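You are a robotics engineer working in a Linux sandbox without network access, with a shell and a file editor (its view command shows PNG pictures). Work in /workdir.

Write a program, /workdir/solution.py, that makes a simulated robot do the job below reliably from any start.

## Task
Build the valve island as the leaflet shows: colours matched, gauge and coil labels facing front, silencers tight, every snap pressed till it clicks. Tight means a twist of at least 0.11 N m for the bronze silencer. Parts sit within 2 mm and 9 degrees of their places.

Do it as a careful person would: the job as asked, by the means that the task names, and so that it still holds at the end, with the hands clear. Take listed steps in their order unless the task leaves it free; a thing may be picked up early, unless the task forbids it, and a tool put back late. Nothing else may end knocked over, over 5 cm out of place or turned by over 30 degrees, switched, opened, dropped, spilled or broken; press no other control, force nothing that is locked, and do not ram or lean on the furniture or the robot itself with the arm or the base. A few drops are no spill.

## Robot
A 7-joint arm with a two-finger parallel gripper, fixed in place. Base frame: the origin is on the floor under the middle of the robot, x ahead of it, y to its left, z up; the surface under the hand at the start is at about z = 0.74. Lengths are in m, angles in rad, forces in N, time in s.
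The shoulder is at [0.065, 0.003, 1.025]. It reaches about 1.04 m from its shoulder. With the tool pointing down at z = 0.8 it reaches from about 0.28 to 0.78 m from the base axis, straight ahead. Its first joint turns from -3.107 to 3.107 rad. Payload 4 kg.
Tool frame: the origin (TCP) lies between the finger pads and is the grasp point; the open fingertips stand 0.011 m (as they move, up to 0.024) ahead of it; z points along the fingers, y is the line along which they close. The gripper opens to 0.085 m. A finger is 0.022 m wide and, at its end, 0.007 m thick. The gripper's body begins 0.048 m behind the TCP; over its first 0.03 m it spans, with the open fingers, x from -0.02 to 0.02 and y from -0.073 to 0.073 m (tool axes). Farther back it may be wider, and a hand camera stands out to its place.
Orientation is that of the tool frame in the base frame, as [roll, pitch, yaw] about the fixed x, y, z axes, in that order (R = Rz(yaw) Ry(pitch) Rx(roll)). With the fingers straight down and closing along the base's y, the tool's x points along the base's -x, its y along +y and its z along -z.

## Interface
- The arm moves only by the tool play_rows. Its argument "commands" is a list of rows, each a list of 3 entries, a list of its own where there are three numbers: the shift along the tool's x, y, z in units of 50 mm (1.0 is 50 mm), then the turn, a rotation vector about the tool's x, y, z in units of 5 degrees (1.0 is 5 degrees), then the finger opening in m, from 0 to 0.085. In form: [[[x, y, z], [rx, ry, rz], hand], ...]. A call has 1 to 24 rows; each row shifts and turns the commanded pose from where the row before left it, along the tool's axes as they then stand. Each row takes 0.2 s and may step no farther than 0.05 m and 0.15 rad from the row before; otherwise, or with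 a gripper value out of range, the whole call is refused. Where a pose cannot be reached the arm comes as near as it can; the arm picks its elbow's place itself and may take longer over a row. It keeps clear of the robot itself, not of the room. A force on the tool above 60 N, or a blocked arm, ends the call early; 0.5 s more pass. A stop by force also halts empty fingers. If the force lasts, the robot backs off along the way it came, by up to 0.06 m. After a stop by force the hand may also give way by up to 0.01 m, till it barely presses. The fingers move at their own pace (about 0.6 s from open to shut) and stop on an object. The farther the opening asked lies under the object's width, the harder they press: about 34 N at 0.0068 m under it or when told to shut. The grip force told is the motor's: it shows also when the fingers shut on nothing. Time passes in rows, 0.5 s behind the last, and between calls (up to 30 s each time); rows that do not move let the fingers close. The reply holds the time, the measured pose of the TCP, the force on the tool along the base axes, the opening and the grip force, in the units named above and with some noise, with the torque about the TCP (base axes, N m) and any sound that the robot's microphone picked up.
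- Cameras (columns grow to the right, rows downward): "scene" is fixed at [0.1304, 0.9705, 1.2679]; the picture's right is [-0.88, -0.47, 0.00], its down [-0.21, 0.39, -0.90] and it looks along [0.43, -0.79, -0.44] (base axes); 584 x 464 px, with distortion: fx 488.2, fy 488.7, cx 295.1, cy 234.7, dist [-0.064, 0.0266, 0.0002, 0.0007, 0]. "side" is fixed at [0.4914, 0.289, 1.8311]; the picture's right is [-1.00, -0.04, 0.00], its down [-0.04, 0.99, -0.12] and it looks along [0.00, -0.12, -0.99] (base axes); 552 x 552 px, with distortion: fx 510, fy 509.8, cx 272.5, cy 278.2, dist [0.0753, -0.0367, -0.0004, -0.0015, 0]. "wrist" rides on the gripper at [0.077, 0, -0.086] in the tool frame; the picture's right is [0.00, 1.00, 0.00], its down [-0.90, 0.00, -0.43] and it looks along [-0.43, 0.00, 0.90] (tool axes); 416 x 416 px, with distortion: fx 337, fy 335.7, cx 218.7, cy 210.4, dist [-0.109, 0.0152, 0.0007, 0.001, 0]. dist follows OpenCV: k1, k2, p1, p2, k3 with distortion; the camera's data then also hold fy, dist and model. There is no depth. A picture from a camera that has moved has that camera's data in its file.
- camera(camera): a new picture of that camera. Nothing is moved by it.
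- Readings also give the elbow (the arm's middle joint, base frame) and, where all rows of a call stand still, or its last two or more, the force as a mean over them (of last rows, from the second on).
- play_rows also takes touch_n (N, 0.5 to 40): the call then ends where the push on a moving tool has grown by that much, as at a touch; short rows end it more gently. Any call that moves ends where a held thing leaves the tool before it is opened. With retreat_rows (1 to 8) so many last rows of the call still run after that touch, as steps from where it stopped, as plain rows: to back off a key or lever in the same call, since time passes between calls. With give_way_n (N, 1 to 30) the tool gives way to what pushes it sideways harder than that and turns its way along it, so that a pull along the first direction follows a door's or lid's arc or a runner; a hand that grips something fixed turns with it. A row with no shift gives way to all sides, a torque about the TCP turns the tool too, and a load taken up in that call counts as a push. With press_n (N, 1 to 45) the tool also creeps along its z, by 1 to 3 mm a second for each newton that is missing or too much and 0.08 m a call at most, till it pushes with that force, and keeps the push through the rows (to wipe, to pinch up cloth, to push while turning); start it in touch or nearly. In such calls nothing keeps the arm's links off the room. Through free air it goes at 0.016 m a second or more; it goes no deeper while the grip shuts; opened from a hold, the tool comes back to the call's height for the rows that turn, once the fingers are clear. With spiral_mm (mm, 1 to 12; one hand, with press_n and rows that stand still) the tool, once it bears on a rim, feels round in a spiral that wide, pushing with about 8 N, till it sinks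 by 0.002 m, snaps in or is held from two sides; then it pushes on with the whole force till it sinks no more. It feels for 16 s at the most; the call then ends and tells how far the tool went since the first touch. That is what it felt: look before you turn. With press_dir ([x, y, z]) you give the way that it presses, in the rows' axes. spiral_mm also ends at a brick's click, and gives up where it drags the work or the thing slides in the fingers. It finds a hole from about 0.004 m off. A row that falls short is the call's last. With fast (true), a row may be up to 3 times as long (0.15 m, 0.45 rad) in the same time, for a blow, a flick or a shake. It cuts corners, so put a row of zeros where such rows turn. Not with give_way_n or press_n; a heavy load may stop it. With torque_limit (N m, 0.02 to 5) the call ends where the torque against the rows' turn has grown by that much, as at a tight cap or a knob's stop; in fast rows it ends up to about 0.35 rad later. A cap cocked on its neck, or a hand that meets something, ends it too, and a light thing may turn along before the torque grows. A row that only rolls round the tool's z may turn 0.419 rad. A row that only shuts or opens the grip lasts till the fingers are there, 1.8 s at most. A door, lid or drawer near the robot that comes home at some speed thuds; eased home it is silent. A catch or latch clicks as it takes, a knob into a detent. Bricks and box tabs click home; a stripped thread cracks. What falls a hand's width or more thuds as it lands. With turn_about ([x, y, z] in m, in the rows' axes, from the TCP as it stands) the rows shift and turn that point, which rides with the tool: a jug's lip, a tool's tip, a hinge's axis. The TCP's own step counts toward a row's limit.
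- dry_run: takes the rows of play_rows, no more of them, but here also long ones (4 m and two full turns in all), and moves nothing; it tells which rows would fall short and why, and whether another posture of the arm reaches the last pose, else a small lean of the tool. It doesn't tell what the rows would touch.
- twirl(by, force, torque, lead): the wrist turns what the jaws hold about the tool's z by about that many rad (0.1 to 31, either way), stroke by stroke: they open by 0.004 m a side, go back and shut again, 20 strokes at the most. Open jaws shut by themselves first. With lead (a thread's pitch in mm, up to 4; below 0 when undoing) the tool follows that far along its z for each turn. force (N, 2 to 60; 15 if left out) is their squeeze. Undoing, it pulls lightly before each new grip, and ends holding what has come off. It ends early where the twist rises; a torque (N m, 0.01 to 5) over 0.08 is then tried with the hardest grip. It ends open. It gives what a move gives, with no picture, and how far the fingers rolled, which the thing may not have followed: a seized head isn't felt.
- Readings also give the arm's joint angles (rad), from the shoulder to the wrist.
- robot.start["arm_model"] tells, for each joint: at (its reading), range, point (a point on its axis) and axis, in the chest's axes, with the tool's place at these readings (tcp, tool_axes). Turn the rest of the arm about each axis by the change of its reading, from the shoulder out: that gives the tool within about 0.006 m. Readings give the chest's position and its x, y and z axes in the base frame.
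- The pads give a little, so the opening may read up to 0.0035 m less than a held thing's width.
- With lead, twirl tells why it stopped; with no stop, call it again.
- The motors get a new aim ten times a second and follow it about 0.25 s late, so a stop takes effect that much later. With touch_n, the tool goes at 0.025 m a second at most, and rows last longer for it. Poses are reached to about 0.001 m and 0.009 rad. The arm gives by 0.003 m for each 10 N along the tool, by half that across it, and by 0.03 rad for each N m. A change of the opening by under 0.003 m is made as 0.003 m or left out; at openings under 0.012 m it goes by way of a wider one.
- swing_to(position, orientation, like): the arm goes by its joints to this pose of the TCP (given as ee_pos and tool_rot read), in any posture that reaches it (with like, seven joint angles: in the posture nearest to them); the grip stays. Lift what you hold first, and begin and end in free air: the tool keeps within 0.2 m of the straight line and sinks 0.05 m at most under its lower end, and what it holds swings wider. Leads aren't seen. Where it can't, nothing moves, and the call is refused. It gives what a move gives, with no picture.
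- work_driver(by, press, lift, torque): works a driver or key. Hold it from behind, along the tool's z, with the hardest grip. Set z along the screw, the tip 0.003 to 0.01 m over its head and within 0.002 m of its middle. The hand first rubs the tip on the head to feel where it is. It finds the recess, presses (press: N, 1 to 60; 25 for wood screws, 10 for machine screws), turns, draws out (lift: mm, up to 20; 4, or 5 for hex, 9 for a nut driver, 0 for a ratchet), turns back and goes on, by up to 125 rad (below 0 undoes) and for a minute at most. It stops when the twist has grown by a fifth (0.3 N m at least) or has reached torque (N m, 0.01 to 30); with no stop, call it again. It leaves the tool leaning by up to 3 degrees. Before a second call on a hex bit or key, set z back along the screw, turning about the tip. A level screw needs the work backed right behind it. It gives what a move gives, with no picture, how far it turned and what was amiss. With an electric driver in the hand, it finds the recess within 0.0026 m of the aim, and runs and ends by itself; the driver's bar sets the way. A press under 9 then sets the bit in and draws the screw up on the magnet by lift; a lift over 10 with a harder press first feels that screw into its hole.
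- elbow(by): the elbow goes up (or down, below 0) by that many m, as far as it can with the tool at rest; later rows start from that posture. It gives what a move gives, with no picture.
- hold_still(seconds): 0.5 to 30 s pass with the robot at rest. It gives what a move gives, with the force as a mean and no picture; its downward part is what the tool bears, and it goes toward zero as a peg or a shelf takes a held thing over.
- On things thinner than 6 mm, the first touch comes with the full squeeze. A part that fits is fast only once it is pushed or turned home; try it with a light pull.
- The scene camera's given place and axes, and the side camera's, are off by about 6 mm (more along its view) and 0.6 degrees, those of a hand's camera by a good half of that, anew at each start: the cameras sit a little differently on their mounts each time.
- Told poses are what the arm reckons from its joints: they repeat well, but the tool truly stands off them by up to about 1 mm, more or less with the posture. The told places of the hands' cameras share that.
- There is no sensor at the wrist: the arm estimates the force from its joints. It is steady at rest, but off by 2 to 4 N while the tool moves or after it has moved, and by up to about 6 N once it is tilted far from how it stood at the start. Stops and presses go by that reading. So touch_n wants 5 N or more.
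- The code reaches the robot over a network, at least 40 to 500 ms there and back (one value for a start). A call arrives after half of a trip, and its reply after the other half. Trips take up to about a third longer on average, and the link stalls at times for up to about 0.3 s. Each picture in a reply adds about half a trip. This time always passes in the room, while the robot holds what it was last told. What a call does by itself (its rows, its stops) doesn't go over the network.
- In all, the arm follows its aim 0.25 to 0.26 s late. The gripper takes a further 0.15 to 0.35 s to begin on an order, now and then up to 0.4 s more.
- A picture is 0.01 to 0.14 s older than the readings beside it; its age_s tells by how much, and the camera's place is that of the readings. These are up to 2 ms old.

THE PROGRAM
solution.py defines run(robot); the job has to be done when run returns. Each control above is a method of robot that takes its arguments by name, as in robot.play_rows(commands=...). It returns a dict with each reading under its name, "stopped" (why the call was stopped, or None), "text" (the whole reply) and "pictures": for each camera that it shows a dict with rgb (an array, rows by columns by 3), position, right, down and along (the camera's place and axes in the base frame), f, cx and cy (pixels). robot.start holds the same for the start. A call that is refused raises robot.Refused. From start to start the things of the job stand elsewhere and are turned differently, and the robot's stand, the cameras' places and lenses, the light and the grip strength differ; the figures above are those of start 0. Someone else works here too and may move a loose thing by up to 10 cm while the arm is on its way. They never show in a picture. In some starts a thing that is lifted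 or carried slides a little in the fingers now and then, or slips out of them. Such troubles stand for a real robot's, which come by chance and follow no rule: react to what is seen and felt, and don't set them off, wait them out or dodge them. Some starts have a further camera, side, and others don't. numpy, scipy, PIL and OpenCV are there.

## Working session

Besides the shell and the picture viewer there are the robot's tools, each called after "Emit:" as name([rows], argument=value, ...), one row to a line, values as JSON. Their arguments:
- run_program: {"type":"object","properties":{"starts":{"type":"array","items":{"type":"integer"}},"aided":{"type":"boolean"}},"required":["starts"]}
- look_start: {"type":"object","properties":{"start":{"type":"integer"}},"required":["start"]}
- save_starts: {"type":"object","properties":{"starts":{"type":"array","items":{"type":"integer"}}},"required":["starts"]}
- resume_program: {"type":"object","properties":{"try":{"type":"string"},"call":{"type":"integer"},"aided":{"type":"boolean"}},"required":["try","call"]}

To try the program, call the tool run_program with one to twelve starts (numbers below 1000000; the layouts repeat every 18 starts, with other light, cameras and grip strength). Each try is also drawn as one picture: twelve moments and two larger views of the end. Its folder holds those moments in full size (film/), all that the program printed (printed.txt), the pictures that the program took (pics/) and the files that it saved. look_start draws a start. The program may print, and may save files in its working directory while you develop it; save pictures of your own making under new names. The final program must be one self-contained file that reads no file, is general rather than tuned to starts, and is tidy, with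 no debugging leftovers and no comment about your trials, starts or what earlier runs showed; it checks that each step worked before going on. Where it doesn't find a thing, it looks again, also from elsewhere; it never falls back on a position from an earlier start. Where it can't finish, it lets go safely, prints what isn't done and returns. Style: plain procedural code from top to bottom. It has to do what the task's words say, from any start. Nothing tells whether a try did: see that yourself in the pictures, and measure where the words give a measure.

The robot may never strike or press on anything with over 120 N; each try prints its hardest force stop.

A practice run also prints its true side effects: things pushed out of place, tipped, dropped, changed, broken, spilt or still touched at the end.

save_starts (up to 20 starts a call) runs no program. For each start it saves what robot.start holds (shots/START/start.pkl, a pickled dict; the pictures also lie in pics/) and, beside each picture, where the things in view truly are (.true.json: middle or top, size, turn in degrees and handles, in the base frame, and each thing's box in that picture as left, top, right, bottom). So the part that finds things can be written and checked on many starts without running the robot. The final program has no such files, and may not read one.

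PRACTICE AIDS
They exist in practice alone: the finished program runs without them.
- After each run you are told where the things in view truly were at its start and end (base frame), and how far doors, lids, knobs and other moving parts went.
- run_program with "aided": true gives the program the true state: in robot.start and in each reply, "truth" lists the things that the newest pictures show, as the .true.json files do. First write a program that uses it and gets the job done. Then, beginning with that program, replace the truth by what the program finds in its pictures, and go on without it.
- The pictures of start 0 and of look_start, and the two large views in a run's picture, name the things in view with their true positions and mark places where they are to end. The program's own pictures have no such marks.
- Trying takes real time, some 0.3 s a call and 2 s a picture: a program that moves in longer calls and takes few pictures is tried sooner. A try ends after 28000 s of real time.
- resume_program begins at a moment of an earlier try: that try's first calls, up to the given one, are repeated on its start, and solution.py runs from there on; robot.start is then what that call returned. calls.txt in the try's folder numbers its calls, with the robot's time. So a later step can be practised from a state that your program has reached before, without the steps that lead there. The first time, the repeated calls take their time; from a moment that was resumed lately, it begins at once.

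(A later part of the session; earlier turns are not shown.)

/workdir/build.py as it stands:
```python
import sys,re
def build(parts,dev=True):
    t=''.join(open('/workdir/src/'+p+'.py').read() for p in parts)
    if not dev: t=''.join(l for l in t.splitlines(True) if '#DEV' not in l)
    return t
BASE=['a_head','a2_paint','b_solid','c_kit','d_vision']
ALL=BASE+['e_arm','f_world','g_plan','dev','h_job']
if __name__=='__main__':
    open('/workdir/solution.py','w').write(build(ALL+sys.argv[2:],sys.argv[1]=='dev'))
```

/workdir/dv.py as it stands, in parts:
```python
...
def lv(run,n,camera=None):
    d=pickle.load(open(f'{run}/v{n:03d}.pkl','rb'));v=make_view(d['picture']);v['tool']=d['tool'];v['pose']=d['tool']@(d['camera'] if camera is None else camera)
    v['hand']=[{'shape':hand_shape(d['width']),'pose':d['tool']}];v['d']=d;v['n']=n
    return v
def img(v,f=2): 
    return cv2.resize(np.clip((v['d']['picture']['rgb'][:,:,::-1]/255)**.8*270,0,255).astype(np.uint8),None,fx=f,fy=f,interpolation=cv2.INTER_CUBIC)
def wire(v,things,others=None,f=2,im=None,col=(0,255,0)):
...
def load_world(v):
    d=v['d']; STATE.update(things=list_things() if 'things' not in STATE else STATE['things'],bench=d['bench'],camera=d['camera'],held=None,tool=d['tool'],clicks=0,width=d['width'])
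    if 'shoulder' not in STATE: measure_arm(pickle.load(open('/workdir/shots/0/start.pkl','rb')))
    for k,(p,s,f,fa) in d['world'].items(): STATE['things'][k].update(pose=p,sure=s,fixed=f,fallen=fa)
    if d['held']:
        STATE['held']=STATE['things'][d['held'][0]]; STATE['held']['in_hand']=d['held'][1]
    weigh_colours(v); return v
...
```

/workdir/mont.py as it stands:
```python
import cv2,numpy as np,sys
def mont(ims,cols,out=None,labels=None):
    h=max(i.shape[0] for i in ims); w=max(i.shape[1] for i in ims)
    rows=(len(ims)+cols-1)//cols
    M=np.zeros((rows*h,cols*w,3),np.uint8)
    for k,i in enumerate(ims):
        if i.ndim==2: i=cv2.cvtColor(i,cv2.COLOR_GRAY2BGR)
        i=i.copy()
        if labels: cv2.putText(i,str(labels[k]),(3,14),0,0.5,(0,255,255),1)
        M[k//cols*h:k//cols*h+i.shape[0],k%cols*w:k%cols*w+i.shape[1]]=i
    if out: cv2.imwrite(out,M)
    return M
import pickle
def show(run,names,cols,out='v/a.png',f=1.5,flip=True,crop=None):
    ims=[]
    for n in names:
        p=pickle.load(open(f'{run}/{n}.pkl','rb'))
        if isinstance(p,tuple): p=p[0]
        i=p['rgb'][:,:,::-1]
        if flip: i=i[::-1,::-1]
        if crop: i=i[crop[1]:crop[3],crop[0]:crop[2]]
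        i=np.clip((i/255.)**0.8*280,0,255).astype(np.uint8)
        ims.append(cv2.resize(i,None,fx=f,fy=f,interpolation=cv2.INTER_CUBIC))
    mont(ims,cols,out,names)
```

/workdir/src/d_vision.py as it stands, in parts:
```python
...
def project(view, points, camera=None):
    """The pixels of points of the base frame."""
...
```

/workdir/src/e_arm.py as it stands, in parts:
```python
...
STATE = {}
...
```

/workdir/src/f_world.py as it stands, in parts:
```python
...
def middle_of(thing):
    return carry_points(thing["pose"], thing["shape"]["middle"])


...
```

```bash
cd /workdir && cat src/g_plan.py src/dev.py src/x_res.py src/x_run.py
```

```text
# ---------------------------------------------------------------- room for the hand

MAP_CORNER, MAP_SIZE = np.array([-0.1, -1.0]), np.array([1500, 2200])
TALLEST_PART, TRAVEL_MARGIN = 60 * MM, 12


def cells_of(points):
    return np.clip((points[:, :2] - MAP_CORNER) / MM + 0.5, 0, MAP_SIZE - 1).astype(np.int32)


def height_map(margin, but=None):
    """How high things stand over each square mm of the bench, when they are widened by a margin in mm."""
    heights = np.full(MAP_SIZE[::-1], STATE["bench"], np.float32)
    things = [t for t in STATE["things"].values() if t["pose"] is not None and t is not but]
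    solids = [carry_points(t["pose"], q["corners"]) for t in things for q in t["shape"]["solids"] if not q["flat"]]
    for corners in sorted(solids, key=lambda c: c[:, 2].max()):
        outline = cv2.convexHull(cells_of(corners))
        cv2.fillConvexPoly(heights, outline, corners[:, 2].max())
        cv2.polylines(heights, [outline], True, corners[:, 2].max(), 2 * margin)
    return heights


def headroom(heights, tool, points):
    """By how much points that ride with the tool stand above the map."""
    points = carry_points(tool, points)
    x, y = cells_of(points).T
    return (points[:, 2] - heights[y, x]).min()


def moving_points():
    held = STATE["held"]
    if held:
        skin = np.vstack([held["shape"]["skin"], held["shape"]["corners"]])
        return np.vstack([hand_shape(held["width"])["points"], carry_points(held["in_hand"], skin)])
    return np.vstack([hand_shape(opening)["points"] for opening in (0.02, FULL_OPENING)])


def way_between(start, goal):
    """Poses along a straight line, turning the way round that the wrist allows; every fourth is a row's end."""
    headings = [bearing_of(a[:3, 3]) + wrapped(heading_of(a) - bearing_of(a[:3, 3])) for a in (start, goal)]
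    first, last = (pose(turn=[0, 0, -h]) @ placed(a, 0) for a, h in zip((start, goal), headings))
    tilt, turn, shift = turn_of(last @ inverse(first)), headings[1] - headings[0], (goal - start)[:3, 3]
    rows = int(max(np.linalg.norm(shift) / 0.04, np.hypot(turn, np.linalg.norm(tilt)) / 0.13)) + 1
    return [pose(start[:3, 3] + s * shift, [0, 0, headings[0] + s * turn]) @ pose(turn=s * tilt) @ first
            for s in np.arange(1, 4 * rows + 1) / (4 * rows)]


def lifted_clear(way, heights, points):
    """The ends of the way's rows, lifted so that the hand rises, passes over everything and sinks again."""
    needed = np.array([a[2, 3] + max(0, TRAVEL_MARGIN * MM - headroom(heights, a, points)) for a in way])
    levels = np.array([needed[max(0, k - 3):k + 4].max() for k in range(0, len(way), 4)])
    levels = np.minimum(np.maximum.accumulate(levels), np.maximum.accumulate(levels[::-1])[::-1])
    return [raised(a, level - a[2, 3]) for a, level in zip(way[::4], levels)] + [raised(way[-1], needed[-1] - way[-1][2, 3])]


def travel(goal):
    """Takes the tool to the goal, or as low above it as is safe; empty fingers open on the way."""
    heights, points = np.maximum(height_map(TRAVEL_MARGIN), STATE["bench"] + TALLEST_PART), moving_points()
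    start = STATE["tool"]
    middle = (start + goal)[:3, 3] / 2
    nearer = pose(STATE["shoulder"], [0, 0, bearing_of(middle)]) @ pose([0.45, 0, 0])
    heading = np.mean([wrapped(heading_of(a) - bearing_of(a[:3, 3])) for a in (start, goal)]) + bearing_of(middle)
    via = tool_pose([*nearer[:2, 3], middle[2]], heading)
    way = lifted_clear([start] + way_between(start, goal), heights, points)
    if not all(in_reach(a) for a in way[2:-2]):
        log("  detour")  #DEV
        way = lifted_clear([start] + way_between(start, via) + way_between(via, goal), heights, points)
    if way[0][2, 3] > start[2, 3] + 4 * MM:
        move(raised(start, min(way[0][2, 3] - start[2, 3], 0.02)), step=0.01)
        move(way[0], step=0.025)
    if not STATE["held"]:
        STATE["opening"] = FULL_OPENING
    reply = move(*way[1:])
    off = inverse(way[-1]) @ STATE["tool"]
    if np.linalg.norm(off[:3, 3]) > 0.012 or np.linalg.norm(turn_of(off)) > 0.06:
        raise Trouble(f"the arm did not get there ({reply['stopped']})")


# ---------------------------------------------------------------- choosing a grasp

# From roomy to tight: how much wider than the part the fingers open, their margin to other things, and the cost.
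FITS = [(12, 5, 0.0), (9, 3, 0.5), (7, 2, 1.2), (5, 1, 3.0)]
STEEPEST, STOP_COST = 62 * DEG, 4.0
GRASPS = {}


def grasps_of(thing):
    """All ways to hold a part, as poses of the tool in the part's frame."""
    if thing["kind"] not in GRASPS:
        grasps = GRASPS[thing["kind"]] = []
        for order, (axis, width, points, deepest) in enumerate(KINDS[thing["kind"]]["grips"]):
            closing, first, second = np.roll(np.eye(3), -axis, 0)
            hand = hand_shape((width + FITS[-1][0]) * MM)["points"]
            hand = hand[hand[:, 2] > -0.085]
            for angle, flip, rank, depth in product(np.arange(24) * 15 * DEG, (1, -1), range(len(points)), range(deepest, -1, -3)):
                along = np.cos(angle) * first + np.sin(angle) * second
                tool = pose(np.array(points[rank]) * MM + along * (depth * MM - tip_reach(width * MM)))
                tool[:3, :3] = np.c_[np.cross(flip * closing, along), flip * closing, along]
                bite = depth + 11 * min(abs(np.sin(angle)), abs(np.cos(angle)))
                if bite >= 3 and distance_to(thing["shape"], carry_points(tool, hand)).min() > 1 * MM:
                    grasps.append({"tool": tool, "width": width * MM, "cost": 0.3 * order + 0.4 * rank + (deepest - depth) ** 2 / 40})
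    return GRASPS[thing["kind"]]


def tool_cost(tool, width, maps, steepest=STEEPEST):
    """How awkward it is to have the hand at a pose round a part of this width, and how far it can open there."""
    lean = np.arccos(min(1, -tool[2, 2]))
    if lean < steepest and abs(tool[2, 1]) < 0.4 and in_reach(tool) and in_reach(raised(tool, 0.07)):
        twist = wrapped(heading_of(tool) - bearing_of(tool[:3, 3]))
        for (spare, _, cost), heights in zip(FITS, maps):
            if all(headroom(heights, tool, hand_shape(w)["points"]) > 1.4 * MM for w in (width, width + spare * MM)):
                return cost + (lean / 0.6) ** 2 + (twist / 2.5) ** 2 + 10 * tool[2, 1] ** 2, width + spare * MM
    return np.inf, width


def ways_to_hold(thing, at, maps, steepest=STEEPEST):
    """For each grasp, the cost of using it on the part at a pose, the opening and that pose; round parts may spin."""
    grasps = grasps_of(thing)
    costs, details = np.full(len(grasps), np.inf), [None] * len(grasps)
    axes = np.array([g["tool"][:3, :3] for g in grasps])
    for spin in np.arange(24) * 15 * DEG if KINDS[thing["kind"]]["round"] else [0]:
        a = at @ pose(turn=[0, 0, spin])
        rise = a[2, :3] @ axes
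        for k in np.flatnonzero((rise[:, 2] < -np.cos(steepest)) & (np.abs(rise[:, 1]) < 0.4)):
            cost, opening = tool_cost(a @ grasps[k]["tool"], grasps[k]["width"], maps, steepest)
            if cost < costs[k]:
                costs[k], details[k] = cost, (a, opening)
    return costs, details


def free_site(thing):
    """A place on the bench, in easy reach and far from other things, where a part can be set down."""
    room = cv2.distanceTransform((height_map(1, thing) < STATE["bench"] + 1 * MM).astype(np.uint8), cv2.DIST_L2, 5) * MM
    spots = np.array([pose(turn=[0, 0, bearing])[:3, 0] * radius + STATE["shoulder"]
                      for bearing in np.arange(-44, 59, 2) * DEG for radius in np.arange(0.36, 0.6, 0.02)])
    spots[:, 2] = STATE["bench"]
    spots = spots[on_work_area(spots) & (spots[:, 0] > 0.34)]
    x, y = cells_of(spots).T
    radius = np.linalg.norm((spots - STATE["shoulder"])[:, :2], axis=1)
    return spots[np.argmax(np.minimum(room[y, x], 0.1) - 0.15 * np.abs(radius - 0.48)
                           - 0.05 * np.linalg.norm(spots - middle_of(thing), axis=1))]


def plan_move(thing, seat):
    """The best next move for a part: to its seat, or to a stop on the bench from which it can be taken better."""
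    kind, grasps = KINDS[thing["kind"]], grasps_of(thing)
    maps = [height_map(margin, thing) for _, margin, _ in FITS]
    sides = [s for s in kind["rests"] if max(np.abs(s)) == 1 and not (s == DOWN and "stand" in kind)]
    own = np.array([g["cost"] for g in grasps])
    start, picks = ways_to_hold(thing, thing["pose"], maps)
    for k in np.flatnonzero(np.isfinite(start)):
        tool = picks[k][0] @ grasps[k]["tool"]
        start[k] += own[k] + 0.15 * np.linalg.norm(turn_of(inverse(STATE["tool"]) @ tool))
        start[k] += sum(np.exp(-np.linalg.norm(turn_of(inverse(miss) @ tool))) for miss in thing["misses"])
    end, puts = ways_to_hold(thing, seat, maps, 32 * DEG if DOWN in sides else STEEPEST)
    totals, ends = [start + 1.5 * end], [puts]
    if totals[0].min() > STOP_COST + 2 and np.isfinite(start).any():
        site = free_site(thing)
        stops = [ways_to_hold(thing, resting(thing["shape"], side, turn_of(seat)[2] + turn, site), maps)
                 for side in sides for turn in np.arange(8) * 45 * DEG]
        costs = np.array([c for c, _ in stops])
        between = np.array([(own + c + costs).min(1) for c in costs]) + STOP_COST
        onward = (own + costs + 1.5 * end).min(1)
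        for _ in range(2):
            onward = np.minimum(onward, (between + onward).min(1))
        totals += list(start + costs + STOP_COST + onward[:, None])
        ends += [d for _, d in stops]
    stop, k = np.unravel_index(np.argmin(totals), np.shape(totals))
    if not np.isfinite(totals[stop][k]):
        raise Trouble("the fingers have no room to take it")
    return {"grasp": grasps[k]["tool"], "width": grasps[k]["width"], "from": picks[k][0], "opening": picks[k][1],
            "to": ends[stop][k][0], "release": ends[stop][k][1], "home": stop == 0,
            "cost": totals[stop][k],  #DEV
            }


import pickle, time  #DEV
DEV = {"n": 0, "tag": "", "t0": time.time(), "truth": {}}  #DEV
def dev_reading(r):  #DEV
    DEV["reply"] = r  #DEV
    if r.get("heard") or (r.get("stopped") and "changed by as much as was asked" not in r["stopped"]): log("   .", r.get("heard") or "", (r.get("stopped") or "")[:150], "w", r["width"], r["ee_pos"])  #DEV
def dev_keep(picture, view):  #DEV
    DEV["n"] += 1; view["n"] = DEV["n"]  #DEV
    world = {k: (t["pose"], t["sure"], t["fixed"], t["fallen"]) for k, t in STATE.get("things", {}).items()}  #DEV
    pickle.dump(dict(picture=picture, tool=view["tool"], width=STATE["width"], camera=STATE["camera"], truth=DEV.get("cam", {}).get("truth"), world=world, held=(STATE["held"]["name"], STATE["held"].get("in_hand")) if STATE.get("held") else None, bench=STATE.get("bench"), t=DEV["reply"]["t"], joints=DEV["reply"].get("joint angles")), open(f"v{DEV['n']:03d}.pkl", "wb"))  #DEV
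def log(*a):  #DEV
    with np.printoptions(suppress=True, precision=4, linewidth=200):  #DEV
        print(f"[{DEV['reply']['t']:.0f}s v{DEV['n']}]", *a, file=DEV.setdefault("f", open("log.txt", "a")), flush=True)  #DEV
def tell(tag, goal=None):  #DEV
    r = DEV["reply"]  #DEV
    skip = ("t", "ee_pos", "tool_rot", "ft_force", "ft_torque", "width", "finger_force", "joint angles", "elbow", "chest position", "chest axes", "text", "pictures", "truth", "joints allow a turn about the tool's z of", "mean force", "heard")  #DEV
    log("   ", tag, ((STATE["tool"] - goal)[:3, 3] / MM).round(1) if goal is not None else "", "F", np.round(r["ft_force"]), "w", round(r["width"] / MM, 1), r["finger_force"], {k: v for k, v in r.items() if k not in skip and not k.startswith("stopped") and v is not None} or "", "stop" if r.get("stopped") else "")  #DEV
def ecs(t): return "e/c/s " + " ".join(f"{t[k]:.2f}" for k in ("edges", "colours", "seen"))  #DEV
def dev_accept(thing, t):  #DEV
    log("  found", thing["name"], middle_of(t), "up", t["pose"][2, :3].round(2), "yaw", round(np.arctan2(t["pose"][1, 0], t["pose"][0, 0]) / DEG), ecs(t))  #DEV
def dev_lost(thing, t):  #DEV
    log("  lost", thing["name"], middle_of(t), ecs(t))  #DEV
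def dev_tool(a): return f"h{heading_of(a) / DEG:.0f} l{np.arcsin(np.clip(a[2, 0], -1, 1)) / DEG:.0f}"  #DEV
def dev_plan(thing, p):  #DEV
    tip = carry_points(p["grasp"], [0, 0, tip_reach(p["width"])]) / MM  #DEV
    log("  plan", thing["name"], middle_of(thing), f"cost {p['cost']:.1f} w{p['width'] / MM:.0f} tip", tip.round(), dev_tool(p["from"] @ p["grasp"]), f"o{p['opening'] / MM:.0f} ->", "home" if p["home"] else (p["to"][:3, 3].round(2), p["to"][2, :3].round(1)), dev_tool(p["to"] @ p["grasp"]), f"o{p['release'] / MM:.0f}")  #DEV
def dev_grip(thing, trial, view, edges):  #DEV
    a = inverse(view["tool"]) @ trial["pose"]; m = thing["shape"]["middle"]  #DEV
    log("  grip", round(edges, 2), ((carry_points(a, m) - carry_points(thing["in_hand"], m)) / MM).round(1), (turn_of(a @ inverse(thing["in_hand"])) / DEG).round(1), "w", STATE["width"])  #DEV
def dev_check(thing, t):  #DEV
    log("  check", ecs(t), ((middle_of(t) - middle_of(thing)) / MM).round(1), (turn_of(t["pose"] @ inverse(thing["pose"])) / DEG).round(1))  #DEV
def resume(robot, run, n):
    d = pickle.load(open(f"/workdir/runs/{run}/v{n:03d}.pkl", "rb"))
    STATE.update(robot=robot, opening=FULL_OPENING, camera=d["camera"], things=list_things(), held=None, clicks=0, bench=d["bench"])
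    take_reading(robot.start)
    measure_arm(pickle.load(open("/workdir/shots/0/start.pkl", "rb")))
    for k, (p, s, f, fa) in d["world"].items(): STATE["things"][k].update(pose=p, sure=s, fixed=f, fallen=fa)
    if d["held"]:
        t = STATE["held"] = STATE["things"][d["held"][0]]; t["in_hand"] = d["held"][1]
        t["width"] = min((g[1] * MM for g in KINDS[t["kind"]]["grips"]), key=lambda w: abs(w - d["width"])); STATE["opening"] = t["width"] - 10 * MM
    DEV["n"] = n
    steps = leaflet_steps()
    for s in sum(steps, []):
        for t in known():
            if t["fixed"] and t["kind"] == s["kind"] and np.linalg.norm((t["pose"] - on_rail(*s["place"]))[:3, 3]) < 0.01: s["part"] = t
    return steps


def run(robot):
    resume(robot, "010_start2", 70)
    thing = STATE["things"]["fitting"]
    tool = best_from_above(thing, carry_points(thing["pose"], np.array(KINDS[thing["kind"]]["crown"]) * MM), 0)
    log(dev_tool(tool))
    travel(tool); set_fingers(0)
    move(raised(tool, STATE["tool"][2, 3] - tool[2, 3]), step=0.01)
    lower_to(raised(tool, -4 * MM), 6, 3 * MM); tell("touch", tool)
    for force in (6, 10, 14, 18, 22, 26, 30, 35, 40):
        press_down(force); tell(f"press {force}", tool)
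    press_down(2, 3)
    is_in_place(thing, None)
    for turn in (-70, 70): 
        v = look_at(middle_of(thing), turn * DEG, 0.17)
        dev_check(thing, assess(thing, thing["pose"], [v], [1 * MM, 1 * MM, 3 * MM, 0.03, 0.03, 0.1]))
```

```bash
cd /workdir && cat src/h_job.py; cat dv.py
```

```text
# ---------------------------------------------------------------- looking

def look_at(target, turn=0.0, distance=0.28):
    """A picture of a place, with the hand turned aside by an angle if the arm allows it."""
    tools = [tool_for_view(target, bearing_of(target) + t, lean * DEG, distance) for t in (turn, turn / 2, 0) for lean in (10, 25, 40)]
    travel(next((t for t in tools if in_reach(t)), tools[-1]))
    return take_view()


def survey_poses(shift=0.0):
    """Poses from which the camera sees the whole bench, beginning on the hand's side."""
    lanes = [0.41, 0.07, -0.27] if STATE["tool"][1, 3] > 0.07 else [-0.27, 0.07, 0.41]
    near = [tool_for_view(np.array([0.38, y + shift, STATE["bench"]]), 0, 0, 0.44) for y in lanes]
    far = [tool_for_view(np.array([0.68, y + shift, STATE["bench"]]), 0, 33 * DEG, 0.38) for y in lanes[::-1]]
    return near + far


def survey():
    """Finds the rail, measures the camera's place by it, and finds everything else."""
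    rail, views = STATE["things"]["rail"], []
    swing_to(raised(placed(tool_pose(UP, 0), survey_poses()[0][:3, 3]), 0))
    for shift in (0, 0.12, -0.12):
        for tool in survey_poses(shift):
            travel(tool)
            views.append(take_view())
        find_rail(views)
        if rail["sure"]:
            break
    else:
        raise Trouble("the rail was not found")
    find_leaflet(views)
    front, close = turn_of(rail["pose"])[2] + 90 * DEG, []
    for x, heading, lean in [(-100, 70, 0), (-100, -10, 25), (0, 0, 0), (100, 10, 25), (100, -70, 0)]:
        tools = [tool_for_view(on_rail(k * x, 0, RAIL_TOP)[:3, 3], front + heading * DEG, lean * DEG, 0.2) for k in (1, 0.5, 0, -0.5)]
        travel(next((t for t in tools if in_reach(t)), tools[-1]))
        close.append(take_view())
    calibrate(close)
    for view in views + close:
        view["pose"] = view["tool"] @ STATE["camera"]
        weigh_colours(view)
    refine(STATE["things"]["leaflet"], views, [rail], FLAT)
    update_world(views + close)


def search_for(thing):
    """Looks for a part: first round the place where it was last, then over the whole bench."""
    if thing["last"] is not None:
        place = np.array([*thing["last"][:2], STATE["bench"]])
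        for turn, distance in [(0, 0.28), (70 * DEG, 0.3), (-70 * DEG, 0.3)]:
            update_world([look_at(place, turn, distance)])
            if thing["sure"]:
                return
    for shift in (0, 0.15):
        for tool in survey_poses(shift):
            travel(tool)
            update_world([take_view()])
            if thing["sure"]:
                return
        thing["fallen"] = True
    raise Trouble("it was not found")


def lose(thing, fallen=False):
    thing.update(last=middle_of(thing), pose=None, sure=False, fallen=thing["fallen"] or fallen)


# ---------------------------------------------------------------- handling

def approach(thing, seat):
    """Brings the hand over a part and looks once more; returns a plan that fits the newest picture."""
    plan = None
    for _ in range(5):
        if thing["pose"] is None:
            search_for(thing)
        plan = plan or plan_move(thing, seat)
        dev_plan(thing, plan)  #DEV
        travel(plan["from"] @ plan["grasp"])
        views = [take_view()]
        update_world(views)
        if thing["seen_in"] is not views:
            thing["misses"].append(STATE["tool"])
            lose(thing)
            plan = None
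            continue
        if thing["kind"] == "plate":
            read_label(thing, views[0])
        plan = plan_move(thing, seat)
        tool = plan["from"] @ plan["grasp"]
        if np.linalg.norm((tool - STATE["tool"])[:2, 3]) < 0.015 and np.linalg.norm(turn_of(inverse(tool) @ STATE["tool"])) < 0.2:
            dev_plan(thing, plan)  #DEV
            return plan
    raise Trouble("it could not be made out well enough to take it")


def take_hold(thing, plan):
    tool = plan["from"] @ plan["grasp"]
    STATE["opening"] = min(plan["opening"], FULL_OPENING)
    move(raised(tool, STATE["tool"][2, 3] - tool[2, 3]), step=0.01)
    if lower_to(tool) > 3 * MM:
        thing["misses"].append(tool)
        raise Trouble("the fingers met something on the way down")
    tell("down", tool)  #DEV
    set_fingers(plan["width"] - 10 * MM)
    tell("shut", tool)  #DEV
    if not -5 * MM < STATE["width"] - plan["width"] < 2.5 * MM:
        thing["misses"].append(tool)
        set_fingers(plan["opening"])
        raise Trouble("the fingers did not shut on it")
    left_over = (inverse(STATE["tool"]) @ tool)[:3, 3] * [1, 0, 1]
    thing.update(in_hand=pose(left_over) @ inverse(plan["grasp"]), width=plan["width"], pose=None, sure=False)
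    STATE["held"] = thing


def let_go(opening):
    """Takes the push off the held part and opens the fingers."""
    thing = STATE["held"]
    press_down(2, 3)
    tell("eased")  #DEV
    thing.update(pose=STATE["tool"] @ thing["in_hand"], sure=True)
    STATE["held"] = None
    set_fingers(opening)


def check_grip(view):
    """Measures in a picture how the held part sits in the fingers."""
    thing = STATE["held"]
    trial = dict(thing, pose=view["tool"] @ thing["in_hand"])
    edges = refine(trial, [view], known(), [2 * MM, 0.3 * MM, 3 * MM, 0.005, 0.1, 0.005], view["tool"], (10, 6, 4, 2.5, 1.5))
    dev_grip(thing, trial, view, edges)  #DEV
    return trial


def set_down(at, opening):
    """Sets the held part down at a pose on the bench or in a holder."""
    thing = STATE["held"]
    travel(at @ inverse(thing["in_hand"]))
    check_grip(take_view())
    tool = at @ inverse(thing["in_hand"])
    move(raised(tool, STATE["tool"][2, 3] - tool[2, 3]), step=0.01)
    lower_to(raised(tool, 8 * MM))
    lower_to(raised(tool, -3 * MM), 6, 2 * MM)
    tell("set down", tool)  #DEV
    let_go(opening)
    thing["pose"] = at


def aim_at(seat, at, view):
    """The seat's pose as the camera sees it from here, which takes out the small errors of the arm."""
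    support = dict(seat["on"])
    held = dict(STATE["held"], pose=view["tool"] @ STATE["held"]["in_hand"])
    edges = refine(support, [view], known(support) + [held], [1 * MM] * 2 + [1e-5] * 4, reaches=(4, 2.5, 1.5))
    shift = (support["pose"] - seat["on"]["pose"])[:3, 3]
    log("  aim", round(edges, 2), shift / MM)  #DEV
    return pose(shift) @ at if edges > 0.5 else at


def put_in(seat, plan):
    """Feeds the held part into its seat and pushes it; returns whether it clicked."""
    thing, clicks = STATE["held"], STATE["clicks"]
    kind = KINDS[thing["kind"]]
    for _ in range(3):
        travel(plan["to"] @ inverse(thing["in_hand"]))
        view = take_view()
        check_grip(view)
        tool = aim_at(seat, plan["to"], view) @ inverse(thing["in_hand"])
        move(raised(tool, STATE["tool"][2, 3] - tool[2, 3]), step=0.01)
        before = raised(tool, (kind["entry"] + 4) * MM)
        if lower_to(before) < 2 * MM:
            move_exactly(before)
            tell("before", tool)  #DEV
            lower_to(raised(tool, -3 * MM), 6, 3 * MM)
        tell("touch", tool)  #DEV
        entered = (kind["entry"] + kind["sits"]) / 2 * MM
        if (STATE["tool"] - tool)[2, 3] > min(entered, (kind["sits"] + 3) * MM) and STATE["clicks"] == clicks:
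            press_down(kind["push"], spiral_mm=5)
            tell("spiral", tool)  #DEV
        if (STATE["tool"] - tool)[2, 3] < entered or STATE["clicks"] > clicks:
            for force in (0.7 * kind["push"], kind["push"]):
                if STATE["clicks"] == clicks:
                    press_down(force)
                    tell(f"press {force}", tool)  #DEV
            let_go(plan["release"])
            thing["pose"] = plan["to"]
            return STATE["clicks"] > clicks
        press_down(2, 3)
    raise Trouble("it did not go into its seat")


def best_from_above(thing, point, width, leans=(0, 15)):
    """The least awkward pose of the hand with its fingertips at a point."""
    maps = [height_map(margin, thing) for _, margin, _ in FITS]
    tools = [tool_pose(point, heading * DEG, lean * DEG) @ pose([0, 0, -tip_reach(width)])
             for heading in range(-135, 136, 15) for lean in leans]
    return min(tools, key=lambda tool: tool_cost(tool, width, maps)[0] + (not in_reach(tool)))


def press_from_above(thing):
    """Presses on a part with shut fingertips; returns whether it clicked."""
    clicks = STATE["clicks"]
    tool = best_from_above(thing, carry_points(thing["pose"], np.array(KINDS[thing["kind"]]["crown"]) * MM), 0)
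    travel(tool)
    set_fingers(0)
    move(raised(tool, STATE["tool"][2, 3] - tool[2, 3]), step=0.01)
    if lower_to(raised(tool, -4 * MM), 6, 3 * MM) < 9 * MM:
        for force in (20, 32, 44):
            if STATE["clicks"] == clicks:
                press_down(force)
                tell(f"fingertips {force}", tool)  #DEV
    press_down(2, 3)
    return STATE["clicks"] > clicks


def screw_tight(thing):
    """Screws a silencer that stands on its thread down until the twist has risen; returns whether it has."""
    kind = KINDS["silencer"]
    tool = best_from_above(thing, carry_points(thing["pose"], [0, 0, (24 + kind["sits"]) * MM]), 0.02, [0])
    travel(tool)
    STATE["opening"] = 0.03
    move(raised(tool, STATE["tool"][2, 3] - tool[2, 3]), step=0.01)
    if lower_to(tool) > 3 * MM:
        return False
    move_exactly(tool)
    for _ in range(3):
        reply = take_reading(STATE["robot"].twirl(by=20, torque=TIGHT, lead=THREAD_PITCH))
        tell("twirl", tool)  #DEV
        STATE["opening"] = 0.03
        if "torque asked" in (reply["stopped"] or ""):
            return True
    return False


def is_in_place(thing, seat):
    """Draws the hand back and looks whether the part stands on its seat."""
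    travel(STATE["tool"])
    view = take_view()
    trial = assess(thing, thing["pose"], [view], [1 * MM, 1 * MM, 3 * MM, 0.03, 0.03, 0.1])
    dev_check(thing, trial)  #DEV
    return True


# ---------------------------------------------------------------- the job

TIGHT, THREAD_PITCH = 0.17, 1.3


def leaflet_steps():
    """The seats of all parts, step by step."""
    things = STATE["things"]

    def seat(name, kind, paint, x, y, z, on="rail"):
        return {"name": name, "kind": kind, "paint": paint, "place": (x, y, z), "on": things[on], "part": None}

    deck = RAIL_TOP + DECK
    return [[seat("blanking plate", "plate", "black", STATIONS["black"], 0, RAIL_TOP)]
            + [seat(f"{c} valve", "valve", c, STATIONS[c], 0, RAIL_TOP) for c in COLOURS],
            [seat(f"coil on the {c} valve", "coil", "black", STATIONS[c], POST_Y, deck, f"{c} valve") for c in COLOURS],
            [seat(f"{c} cap", "cap", c, STATIONS[c], POST_Y, deck + COIL_HEIGHT, f"{c} valve") for c in COLOURS],
            [seat(f"{side} silencer", "silencer", "bronze", *port, RAIL_TOP) for side, port in zip(("back", "front"), EXHAUST_PORTS)],
            [seat("push-in fitting", "fitting", "white", *FITTING_PORT, RAIL_TOP),
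             seat("gauge", "gauge", "black", *GAUGE_PORT, RAIL_TOP)]]


def choose_part(seat):
    """The loose part for a seat: one that is at the seat already, else the nearest that has made least trouble."""
    def rating(thing):
        if thing["pose"] is None:
            return 10 + len(thing["misses"])
        away = np.linalg.norm((thing["pose"] - on_rail(*seat["place"]))[:3, 3])
        return -1 if away < 0.04 else away + len(thing["misses"])

    return min((t for t in STATE["things"].values()
                if (t["kind"], t["paint"]) == (seat["kind"], seat["paint"]) and not t["fixed"]), key=rating)


def fill_seat(seat):
    """Takes a part to its seat, by way of stops on the bench where it has to be turned over."""
    thing = choose_part(seat)
    for _ in range(5):
        plan = approach(thing, on_rail(*seat["place"]))
        take_hold(thing, plan)
        thing["taken"] = (plan["from"], plan["opening"])
        if plan["home"]:
            break
        set_down(plan["to"], plan["release"])
    else:
        raise Trouble("it could not be turned upright")
    fast = put_in(seat, plan)
    if not is_in_place(thing, seat):
        raise Trouble("it does not stand on its seat")
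    if thing["kind"] == "silencer":
        fast = screw_tight(thing) and is_in_place(thing, seat)
    elif thing["kind"] == "coil":
        fast = True
    elif not fast:
        fast = press_from_above(thing) and is_in_place(thing, seat)
    if not fast:
        raise Trouble("it did not go fast")
    thing["fixed"], seat["part"] = True, thing


def make_safe():
    """Puts a held part back where it was taken and lifts the hand clear."""
    for _ in range(2):
        try:
            if STATE["held"]:
                set_down(*STATE["held"]["taken"])
            travel(STATE["tool"])
            return
        except (Trouble, STATE["robot"].Refused) as trouble:
            log("make_safe", trouble)  #DEV
            continue


def run(robot):
    STATE.update(robot=robot, opening=FULL_OPENING, camera=CAMERA_ON_TOOL, things=list_things(), held=None, clicks=0, bench=0.74)
    take_reading(robot.start)
    measure_arm(robot.start)
    steps = leaflet_steps()
    survey()
    for step in steps:
        for _ in range(4):
            for seat in [s for s in step if not s["part"] and s["on"]["fixed"]]:
                try:
                    log("==", seat["name"])  #DEV
                    fill_seat(seat)
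                except (Trouble, robot.Refused) as trouble:
                    log("TROUBLE", seat["name"], trouble)  #DEV
                    seat["trouble"] = trouble
                    make_safe()
    travel(raised(STATE["tool"], 0.05))
    undone = [f"{s['name']} ({s.get('trouble', 'its valve is missing')})" for step in steps for s in step if not s["part"]]
    print("Not done: " + "; ".join(undone) if undone else "The valve island is built.")
import os; os.environ['OPENBLAS_NUM_THREADS']='1'
import sys,glob,pickle; sys.path.insert(0,'/workdir')
from build import *
from mont import mont
_parts=BASE+['e_arm']+[p for p in ['f_world','g_plan','h_job'] if os.path.exists(f'/workdir/src/{p}.py')]
for _p in _parts: exec(compile(open(f'/workdir/src/{_p}.py').read(),f'/workdir/src/{_p}.py','exec'))
np.set_printoptions(suppress=True,precision=4,linewidth=170)
DEV={'tag':''}
def log(*a): print(*a)
def last(k=-1): return sorted(glob.glob('/workdir/runs/*'))[k]
def rundir(n): return glob.glob(f'/workdir/runs/{n:03d}_*')[0]
def lv(run,n,camera=None):
    d=pickle.load(open(f'{run}/v{n:03d}.pkl','rb'));v=make_view(d['picture']);v['tool']=d['tool'];v['pose']=d['tool']@(d['camera'] if camera is None else camera)
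    v['hand']=[{'shape':hand_shape(d['width']),'pose':d['tool']}];v['d']=d;v['n']=n
    return v
def img(v,f=2): 
    return cv2.resize(np.clip((v['d']['picture']['rgb'][:,:,::-1]/255)**.8*270,0,255).astype(np.uint8),None,fx=f,fy=f,interpolation=cv2.INTER_CUBIC)
def wire(v,things,others=None,f=2,im=None,col=(0,255,0)):
    im=img(v,f) if im is None else im; eye=v['pose'][:3,3]
    for t in things:
        s,a=t['shape'],t['pose'];tw=carry_points(inverse(a),eye)-s['edge']
        l,r=np.sum(tw*s['edge_left'],1)>0,np.sum(tw*s['edge_right'],1)>0
        P=carry_points(a,s['edge'][np.where(s['edge_smooth'],l!=r,l|r)])
        d=cast(things+(others or []),eye,unit(P-eye))[0]
        for p in project(v,P[d>np.linalg.norm(P-eye,axis=1)-.3e-3]):
            q=np.round((p+.5)*f-.5).astype(int)
            if 0<=q[0]<im.shape[1] and 0<=q[1]<im.shape[0]: im[q[1],q[0]]=col; im[q[1]-1,q[0]]=col
    return im
def load_world(v):
    d=v['d']; STATE.update(things=list_things() if 'things' not in STATE else STATE['things'],bench=d['bench'],camera=d['camera'],held=None,tool=d['tool'],clicks=0,width=d['width'])
    if 'shoulder' not in STATE: measure_arm(pickle.load(open('/workdir/shots/0/start.pkl','rb')))
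    for k,(p,s,f,fa) in d['world'].items(): STATE['things'][k].update(pose=p,sure=s,fixed=f,fallen=fa)
    if d['held']:
        STATE['held']=STATE['things'][d['held'][0]]; STATE['held']['in_hand']=d['held'][1]
    weigh_colours(v); return v
def shot(run,n,f=1.5,wires=True,crop=None):
    v=load_world(lv(run,n)); th=known()
    if STATE['held']: th=th+[dict(STATE['held'],pose=v['tool']@STATE['held']['in_hand'])]
    im=wire(v,th,v['hand'],f=f) if wires else img(v,f)
    if crop: im=im[int(crop[1]*f):int(crop[3]*f),int(crop[0]*f):int(crop[2]*f)]
    return im
def shots(run,ns,cols=3,f=1.5,wires=True,crop=None,out='/workdir/v/a.png'):
    if isinstance(run,str) and '/' not in run: run='/workdir/runs/'+run
    mont([shot(run,n,f,wires,crop) for n in ns],cols,out,ns)
```

```bash
cd /workdir && ls runs runs/011* runs/011*/film runs/010_start2/film; cat runs/011*/log.txt; grep -v "eased\|  down\| shut\|before\| aim" runs/010_start2/log.txt | cut -c1-200 | tail -60
```

```text
runs:
002_start1
003_start9
004_start9
005_start9
006_start9
007_start9
008_start9
009_start1
009_start10
009_start12
009_start14
009_start15
009_start16
009_start17
009_start2
009_start6
009_start8
010_start2
011_start2

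runs/010_start2/film:
00_0s.png
01_45s.png
02_96s.png
03_147s.png
04_206s.png
05_293s.png
06_362s.png
07_502s.png
08_739s.png
09_953s.png
10_1117s.png
11_1290s.png

runs/011_start2:
calls.txt
film
film.png
log.txt
pics
printed.txt
solution.py
v071.pkl
v072.pkl
v073.pkl

runs/011_start2/film:
00_0s.png
01_45s.png
02_85s.png
03_129s.png
04_185s.png
05_233s.png
06_325s.png
07_406s.png
08_558s.png
09_833s.png
10_953s.png
11_1105s.png
[1063s v70] h0 l0
[1072s v70]     touch [ 0.7 -0.2  5.5] F [ 1. -0.  4.] w 0.0 33.4  stop
[1074s v70]     press 6 [ 0.5 -1.1  5.6] F [2. 0. 6.] w 0.0 33.3  
[1076s v70]     press 10 [ 0.6 -0.6  5.5] F [ 2. -0.  9.] w 0.0 33.4  
[1077s v70]     press 14 [ 0.6 -0.8  5.1] F [ 2.  0. 13.] w 0.0 33.7  
[1079s v70]     press 18 [ 0.7 -0.4  4.6] F [ 0. -0. 17.] w 0.0 32.7  
[1081s v70]     press 22 [ 1.  -0.6  3.8] F [-1. -0. 22.] w 0.0 33.2  
[1082s v70]    . snap  w 0.0 [0.6116, -0.0465, 0.8217]
[1082s v70]     press 26 [ 0.7 -0.1 -0.3] F [-1.  1. 26.] w 0.0 32.8  
[1084s v70]     press 30 [ 0.6 -0.1 -0.3] F [-2.  0. 30.] w 0.0 32.9  
[1086s v70]     press 35 [ 0.7 -0.1 -0.3] F [-3.  1. 35.] w 0.0 32.8  
[1088s v70]     press 40 [ 0.8 -0.2 -0.3] F [-5.  1. 40.] w 0.0 32.7  
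[1093s v71]   check e/c/s 0.63 0.99 0.99 [ 1.  -0.   3.6] [ 0.7  0.7 -0.1]
[1098s v72]   check e/c/s 0.70 0.97 1.00 [-0.  -0.8  5.3] [ 1.  -0.  -0.2]
[1105s v73]   check e/c/s 0.67 1.02 1.00 [0.4 1.  4.7] [-0.2  0.2 -0.4]
[663s v59]     press 4.199999999999999 [-0.   0.7  5.8] F [4. 2. 3.] w 20.0 35.9  
[665s v59]     press 6 [-0.   0.7  5.8] F [4. 2. 5.] w 20.0 36.4  
[673s v60]   check e/c/s 0.60 1.04 1.00 [-0.1 -0.7  3.9] [-1.1 -0.4 -0.4]
[739s v60]     twirl [-0.2 -0.1 -3.9] F [ 3. -4.  2.] w 29.2 0.0 {'fingers rolled': 15.533, 'strokes': 6} 
[791s v60]    .  the twist at the wrist rose to the torque asked for w 0.0296 [0.6586, 0.2456, 0.8187]
[791s v60]     twirl [-0.3 -0.  -5.2] F [ 2. -1.  3.] w 29.6 0.1 {'fingers rolled': 8.762, 'strokes': 5} stop
[796s v61]   check e/c/s 0.76 1.06 0.97 [ 0.2  2.  -2.1] [ 0.7 -0.7  1. ]
[796s v61] == front silencer
[796s v61]   plan silencer 1 [0.765  0.3294 0.7805] cost 0.9 w20 tip [ 0.  2. 20.] h30 l15 o32 -> home h-0 l15 o32
[803s v62]   plan silencer 1 [0.7652 0.3299 0.7805] cost 0.5 w20 tip [ 0.  2. 20.] h27 l15 o32 -> home h-0 l15 o32
[814s v63]   grip 0.45 [-1.8  0.3  1.9] [ 0.1 -0.3  0. ] w 0.02
[822s v63]    .  stopped in row 4: the force on the tool changed by as much as was asked; the commanded pose now lies on the row's line, as far along as the tool got w 0.02 [0.6091, 0.2458, 0.8197]
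[822s v63]     touch [0.4 0.4 5.6] F [ 5. -2.  5.] w 20.0 36.0  stop
[824s v63]     press 4.199999999999999 [0.4 0.4 5.6] F [ 4. -2.  4.] w 20.0 36.0  
[826s v63]     press 6 [0.4 0.4 5.6] F [ 5. -2.  5.] w 20.0 36.1  
[833s v64]   check e/c/s 0.61 1.09 1.00 [-0.9  0.3  3. ] [ 0.5  1.3 -0.3]
[901s v64]     twirl [ 0.2  0.3 -1.6] F [ 3. -0.  4.] w 29.2 0.0 {'fingers rolled': 15.882, 'strokes': 6} 
[953s v64]    .  the twist at the wrist rose to the torque asked for w 0.0296 [0.6127, 0.2454, 0.8211]
[953s v64]     twirl [-0.2 -0.2 -2.8] F [ 4. -1.  2.] w 29.6 0.1 {'fingers rolled': 8.762, 'strokes': 5} stop
[957s v65]   check e/c/s 0.79 1.04 0.97 [ 0.2  2.  -2.1] [ 1.1 -0.5 -0.9]
[957s v65] == push-in fitting
[957s v65]   plan fitting [0.7336 0.0548 0.7496] cost 11.3 w18 tip [ 0.  6. 12.] h-6 l0 o30 -> (array([0.48, 0.22, 0.75]), array([ 0., -1.,  0.])) h90 l0 o30
[968s v66]   plan fitting [0.7339 0.0545 0.7496] cost 11.1 w18 tip [ 0.  6. 12.] h-6 l0 o30 -> (array([0.48, 0.22, 0.75]), array([ 0., -1.,  0.])) h90 l0 o30
[988s v67]   grip 0.49 [0.1 0.1 0.4] [ 0.  -1.3  0.1] w 0.0188
[993s v67]     set down [ 0.6 -0.3  0. ] F [2. 1. 7.] w 18.8 36.4  
[996s v67]   plan fitting [0.4839 0.2252 0.7496] cost 6.8 w18 tip [ 0.  0. 12.] h90 l-45 o30 -> home h45 l45 o30
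[1006s v68]   lost gauge [ 0.765  -0.1302  0.7812] e/c/s 0.15 -0.19 0.75
[1006s v68]   plan fitting [0.4823 0.2257 0.7496] cost 6.7 w18 tip [ 0.  0. 12.] h91 l-45 o30 -> home h45 l45 o30
[1026s v69]   grip 0.53 [-0.   0.3 -0.5] [ 0.1 -1.7  0.1] w 0.0184
[1034s v69]    .  stopped in row 7: the force on the tool changed by as much as was asked; the commanded pose now lies on the row's line, as far along as the tool got w 0.0184 [0.598, -0.0584, 0.8093]
[1034s v69]     touch [-0.1 -0.3 10.1] F [ 2. -1. -2.] w 18.4 39.6  stop
[1052s v69]     spiral [-0.8 -2.8  4.7] F [12.  4.  9.] w 18.8 40.0 {'the tool went since the first touch': [-0.0011, -0.0022, -0.0023]} 
[1054s v69]     press 16.799999999999997 [-0.9 -2.8  4.6] F [11.  3. 15.] w 18.8 40.2  
[1055s v69]     press 24 [-1.  -3.   4.4] F [ 9.  2. 23.] w 18.8 39.5  
[1063s v70]   check e/c/s 0.57 1.09 1.00 [-0.9 -0.4  7.2] [ 0.2 -0.  -0.4]
[1072s v70]    .  stopped in row 13: the force on the tool changed by as much as was asked; the commanded pose now lies on the row's line, as far along as the tool got w 0.0 [0.6116, -0.0467, 0.8275]
[1073s v70] TROUBLE push-in fitting it did not go fast
[1076s v70] == gauge
[1076s v70]   plan gauge [ 0.7641 -0.13    0.7812] cost 1.6 w24 tip [ 2.  0. 22.] h-90 l15 o36 -> home h-90 l15 o36
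[1081s v71]   lost holder 2 [ 0.7648 -0.1     0.7523] e/c/s 0.86 0.29 1.00
[1081s v71]   found holder 2 [ 0.7648 -0.1     0.7523] up [ 0. -0.  1.] yaw 90 e/c/s 0.96 0.89 0.66
[1081s v71]   plan gauge [ 0.7646 -0.1299  0.7812] cost 1.3 w24 tip [ 2.  0. 22.] h-90 l15 o36 -> home h-90 l15 o36
[1092s v72]   grip 0.65 [ 0.1  0.2 -0.8] [ 0.1 -1.   0. ] w 0.024
[1101s v72]    .  stopped in row 8: the force on the tool changed by as much as was asked; the commanded pose now lies on the row's line, as far along as the tool got w 0.024 [0.6565, -0.0425, 0.8164]
[1101s v72]     touch [-0.1  0.5  1.4] F [ 5. -1.  4.] w 24.0 36.0  stop
[1103s v72]     press 18.2 [0.1 0.5 0.9] F [ 0. -0. 18.] w 24.0 37.1  
[1104s v72]    . snap  w 0.024 [0.6568, -0.043, 0.8149]
[1104s v72]     press 26 [ 0.2  0.  -0.1] F [-3. -1. 25.] w 24.0 36.5  
[1112s v73]   check e/c/s 0.98 0.91 1.00 [-0.3  0.2  0.7] [ 0.2 -0.5  0.2]
[1112s v73] == push-in fitting
[1112s v73]   plan fitting [ 0.6109 -0.0464  0.7755] cost 1.2 w18 tip [0. 2. 6.] h30 l15 o30 -> home h30 l15 o30
[1118s v74]   lost fitting [ 0.6093 -0.0472  0.7755] e/c/s 0.49 0.95 1.00
[1170s v85]   detour
[1174s v85] TROUBLE push-in fitting the arm did not get there (None)
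[1175s v85] == push-in fitting
[1226s v96]   detour
[1230s v96] TROUBLE push-in fitting the arm did not get there (None)
[1231s v96] == push-in fitting
[1283s v107]   detour
[1286s v107] TROUBLE push-in fitting the arm did not get there (None)
```

View /workdir/start0/pics/000_scene.png

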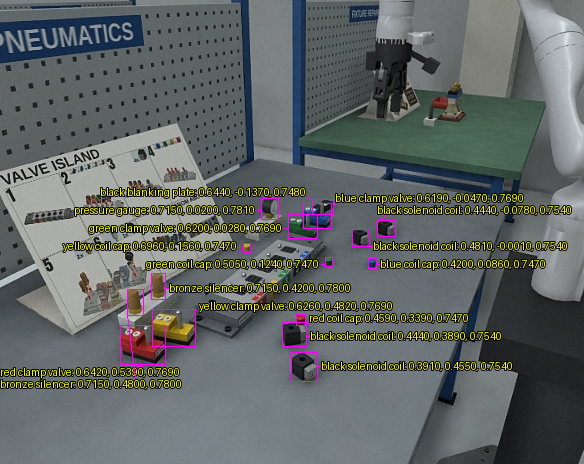

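```bash
cd /workdir && cat > t_fit.py <<'E'
exec(open('dv.py').read())
ims=[]
for run,n in [('011_start2',71),('011_start2',72),('011_start2',73),('010_start2',66),('010_start2',68),('010_start2',69)]:
    v=load_world(lv('/workdir/runs/'+run,n))
    t=STATE['things']['fitting']
    if STATE['held']: t=dict(t,pose=v['tool']@t['in_hand'])
    c=project(v,middle_of(t)).astype(int); f=4; r=60
    a=img(v,f); b=wire(v,[t],[],f=f)
    for im in (a,b):
        im=cv2.copyMakeBorder(im,r*f,r*f,r*f,r*f,cv2.BORDER_CONSTANT)
        ims.append(im[c[1]*f:(c[1]+2*r)*f,c[0]*f:(c[0]+2*r)*f])
mont(ims,4,'/workdir/v/a.png',list(range(len(ims))))
E
python t_fit.py
```

```text
(no output)
```

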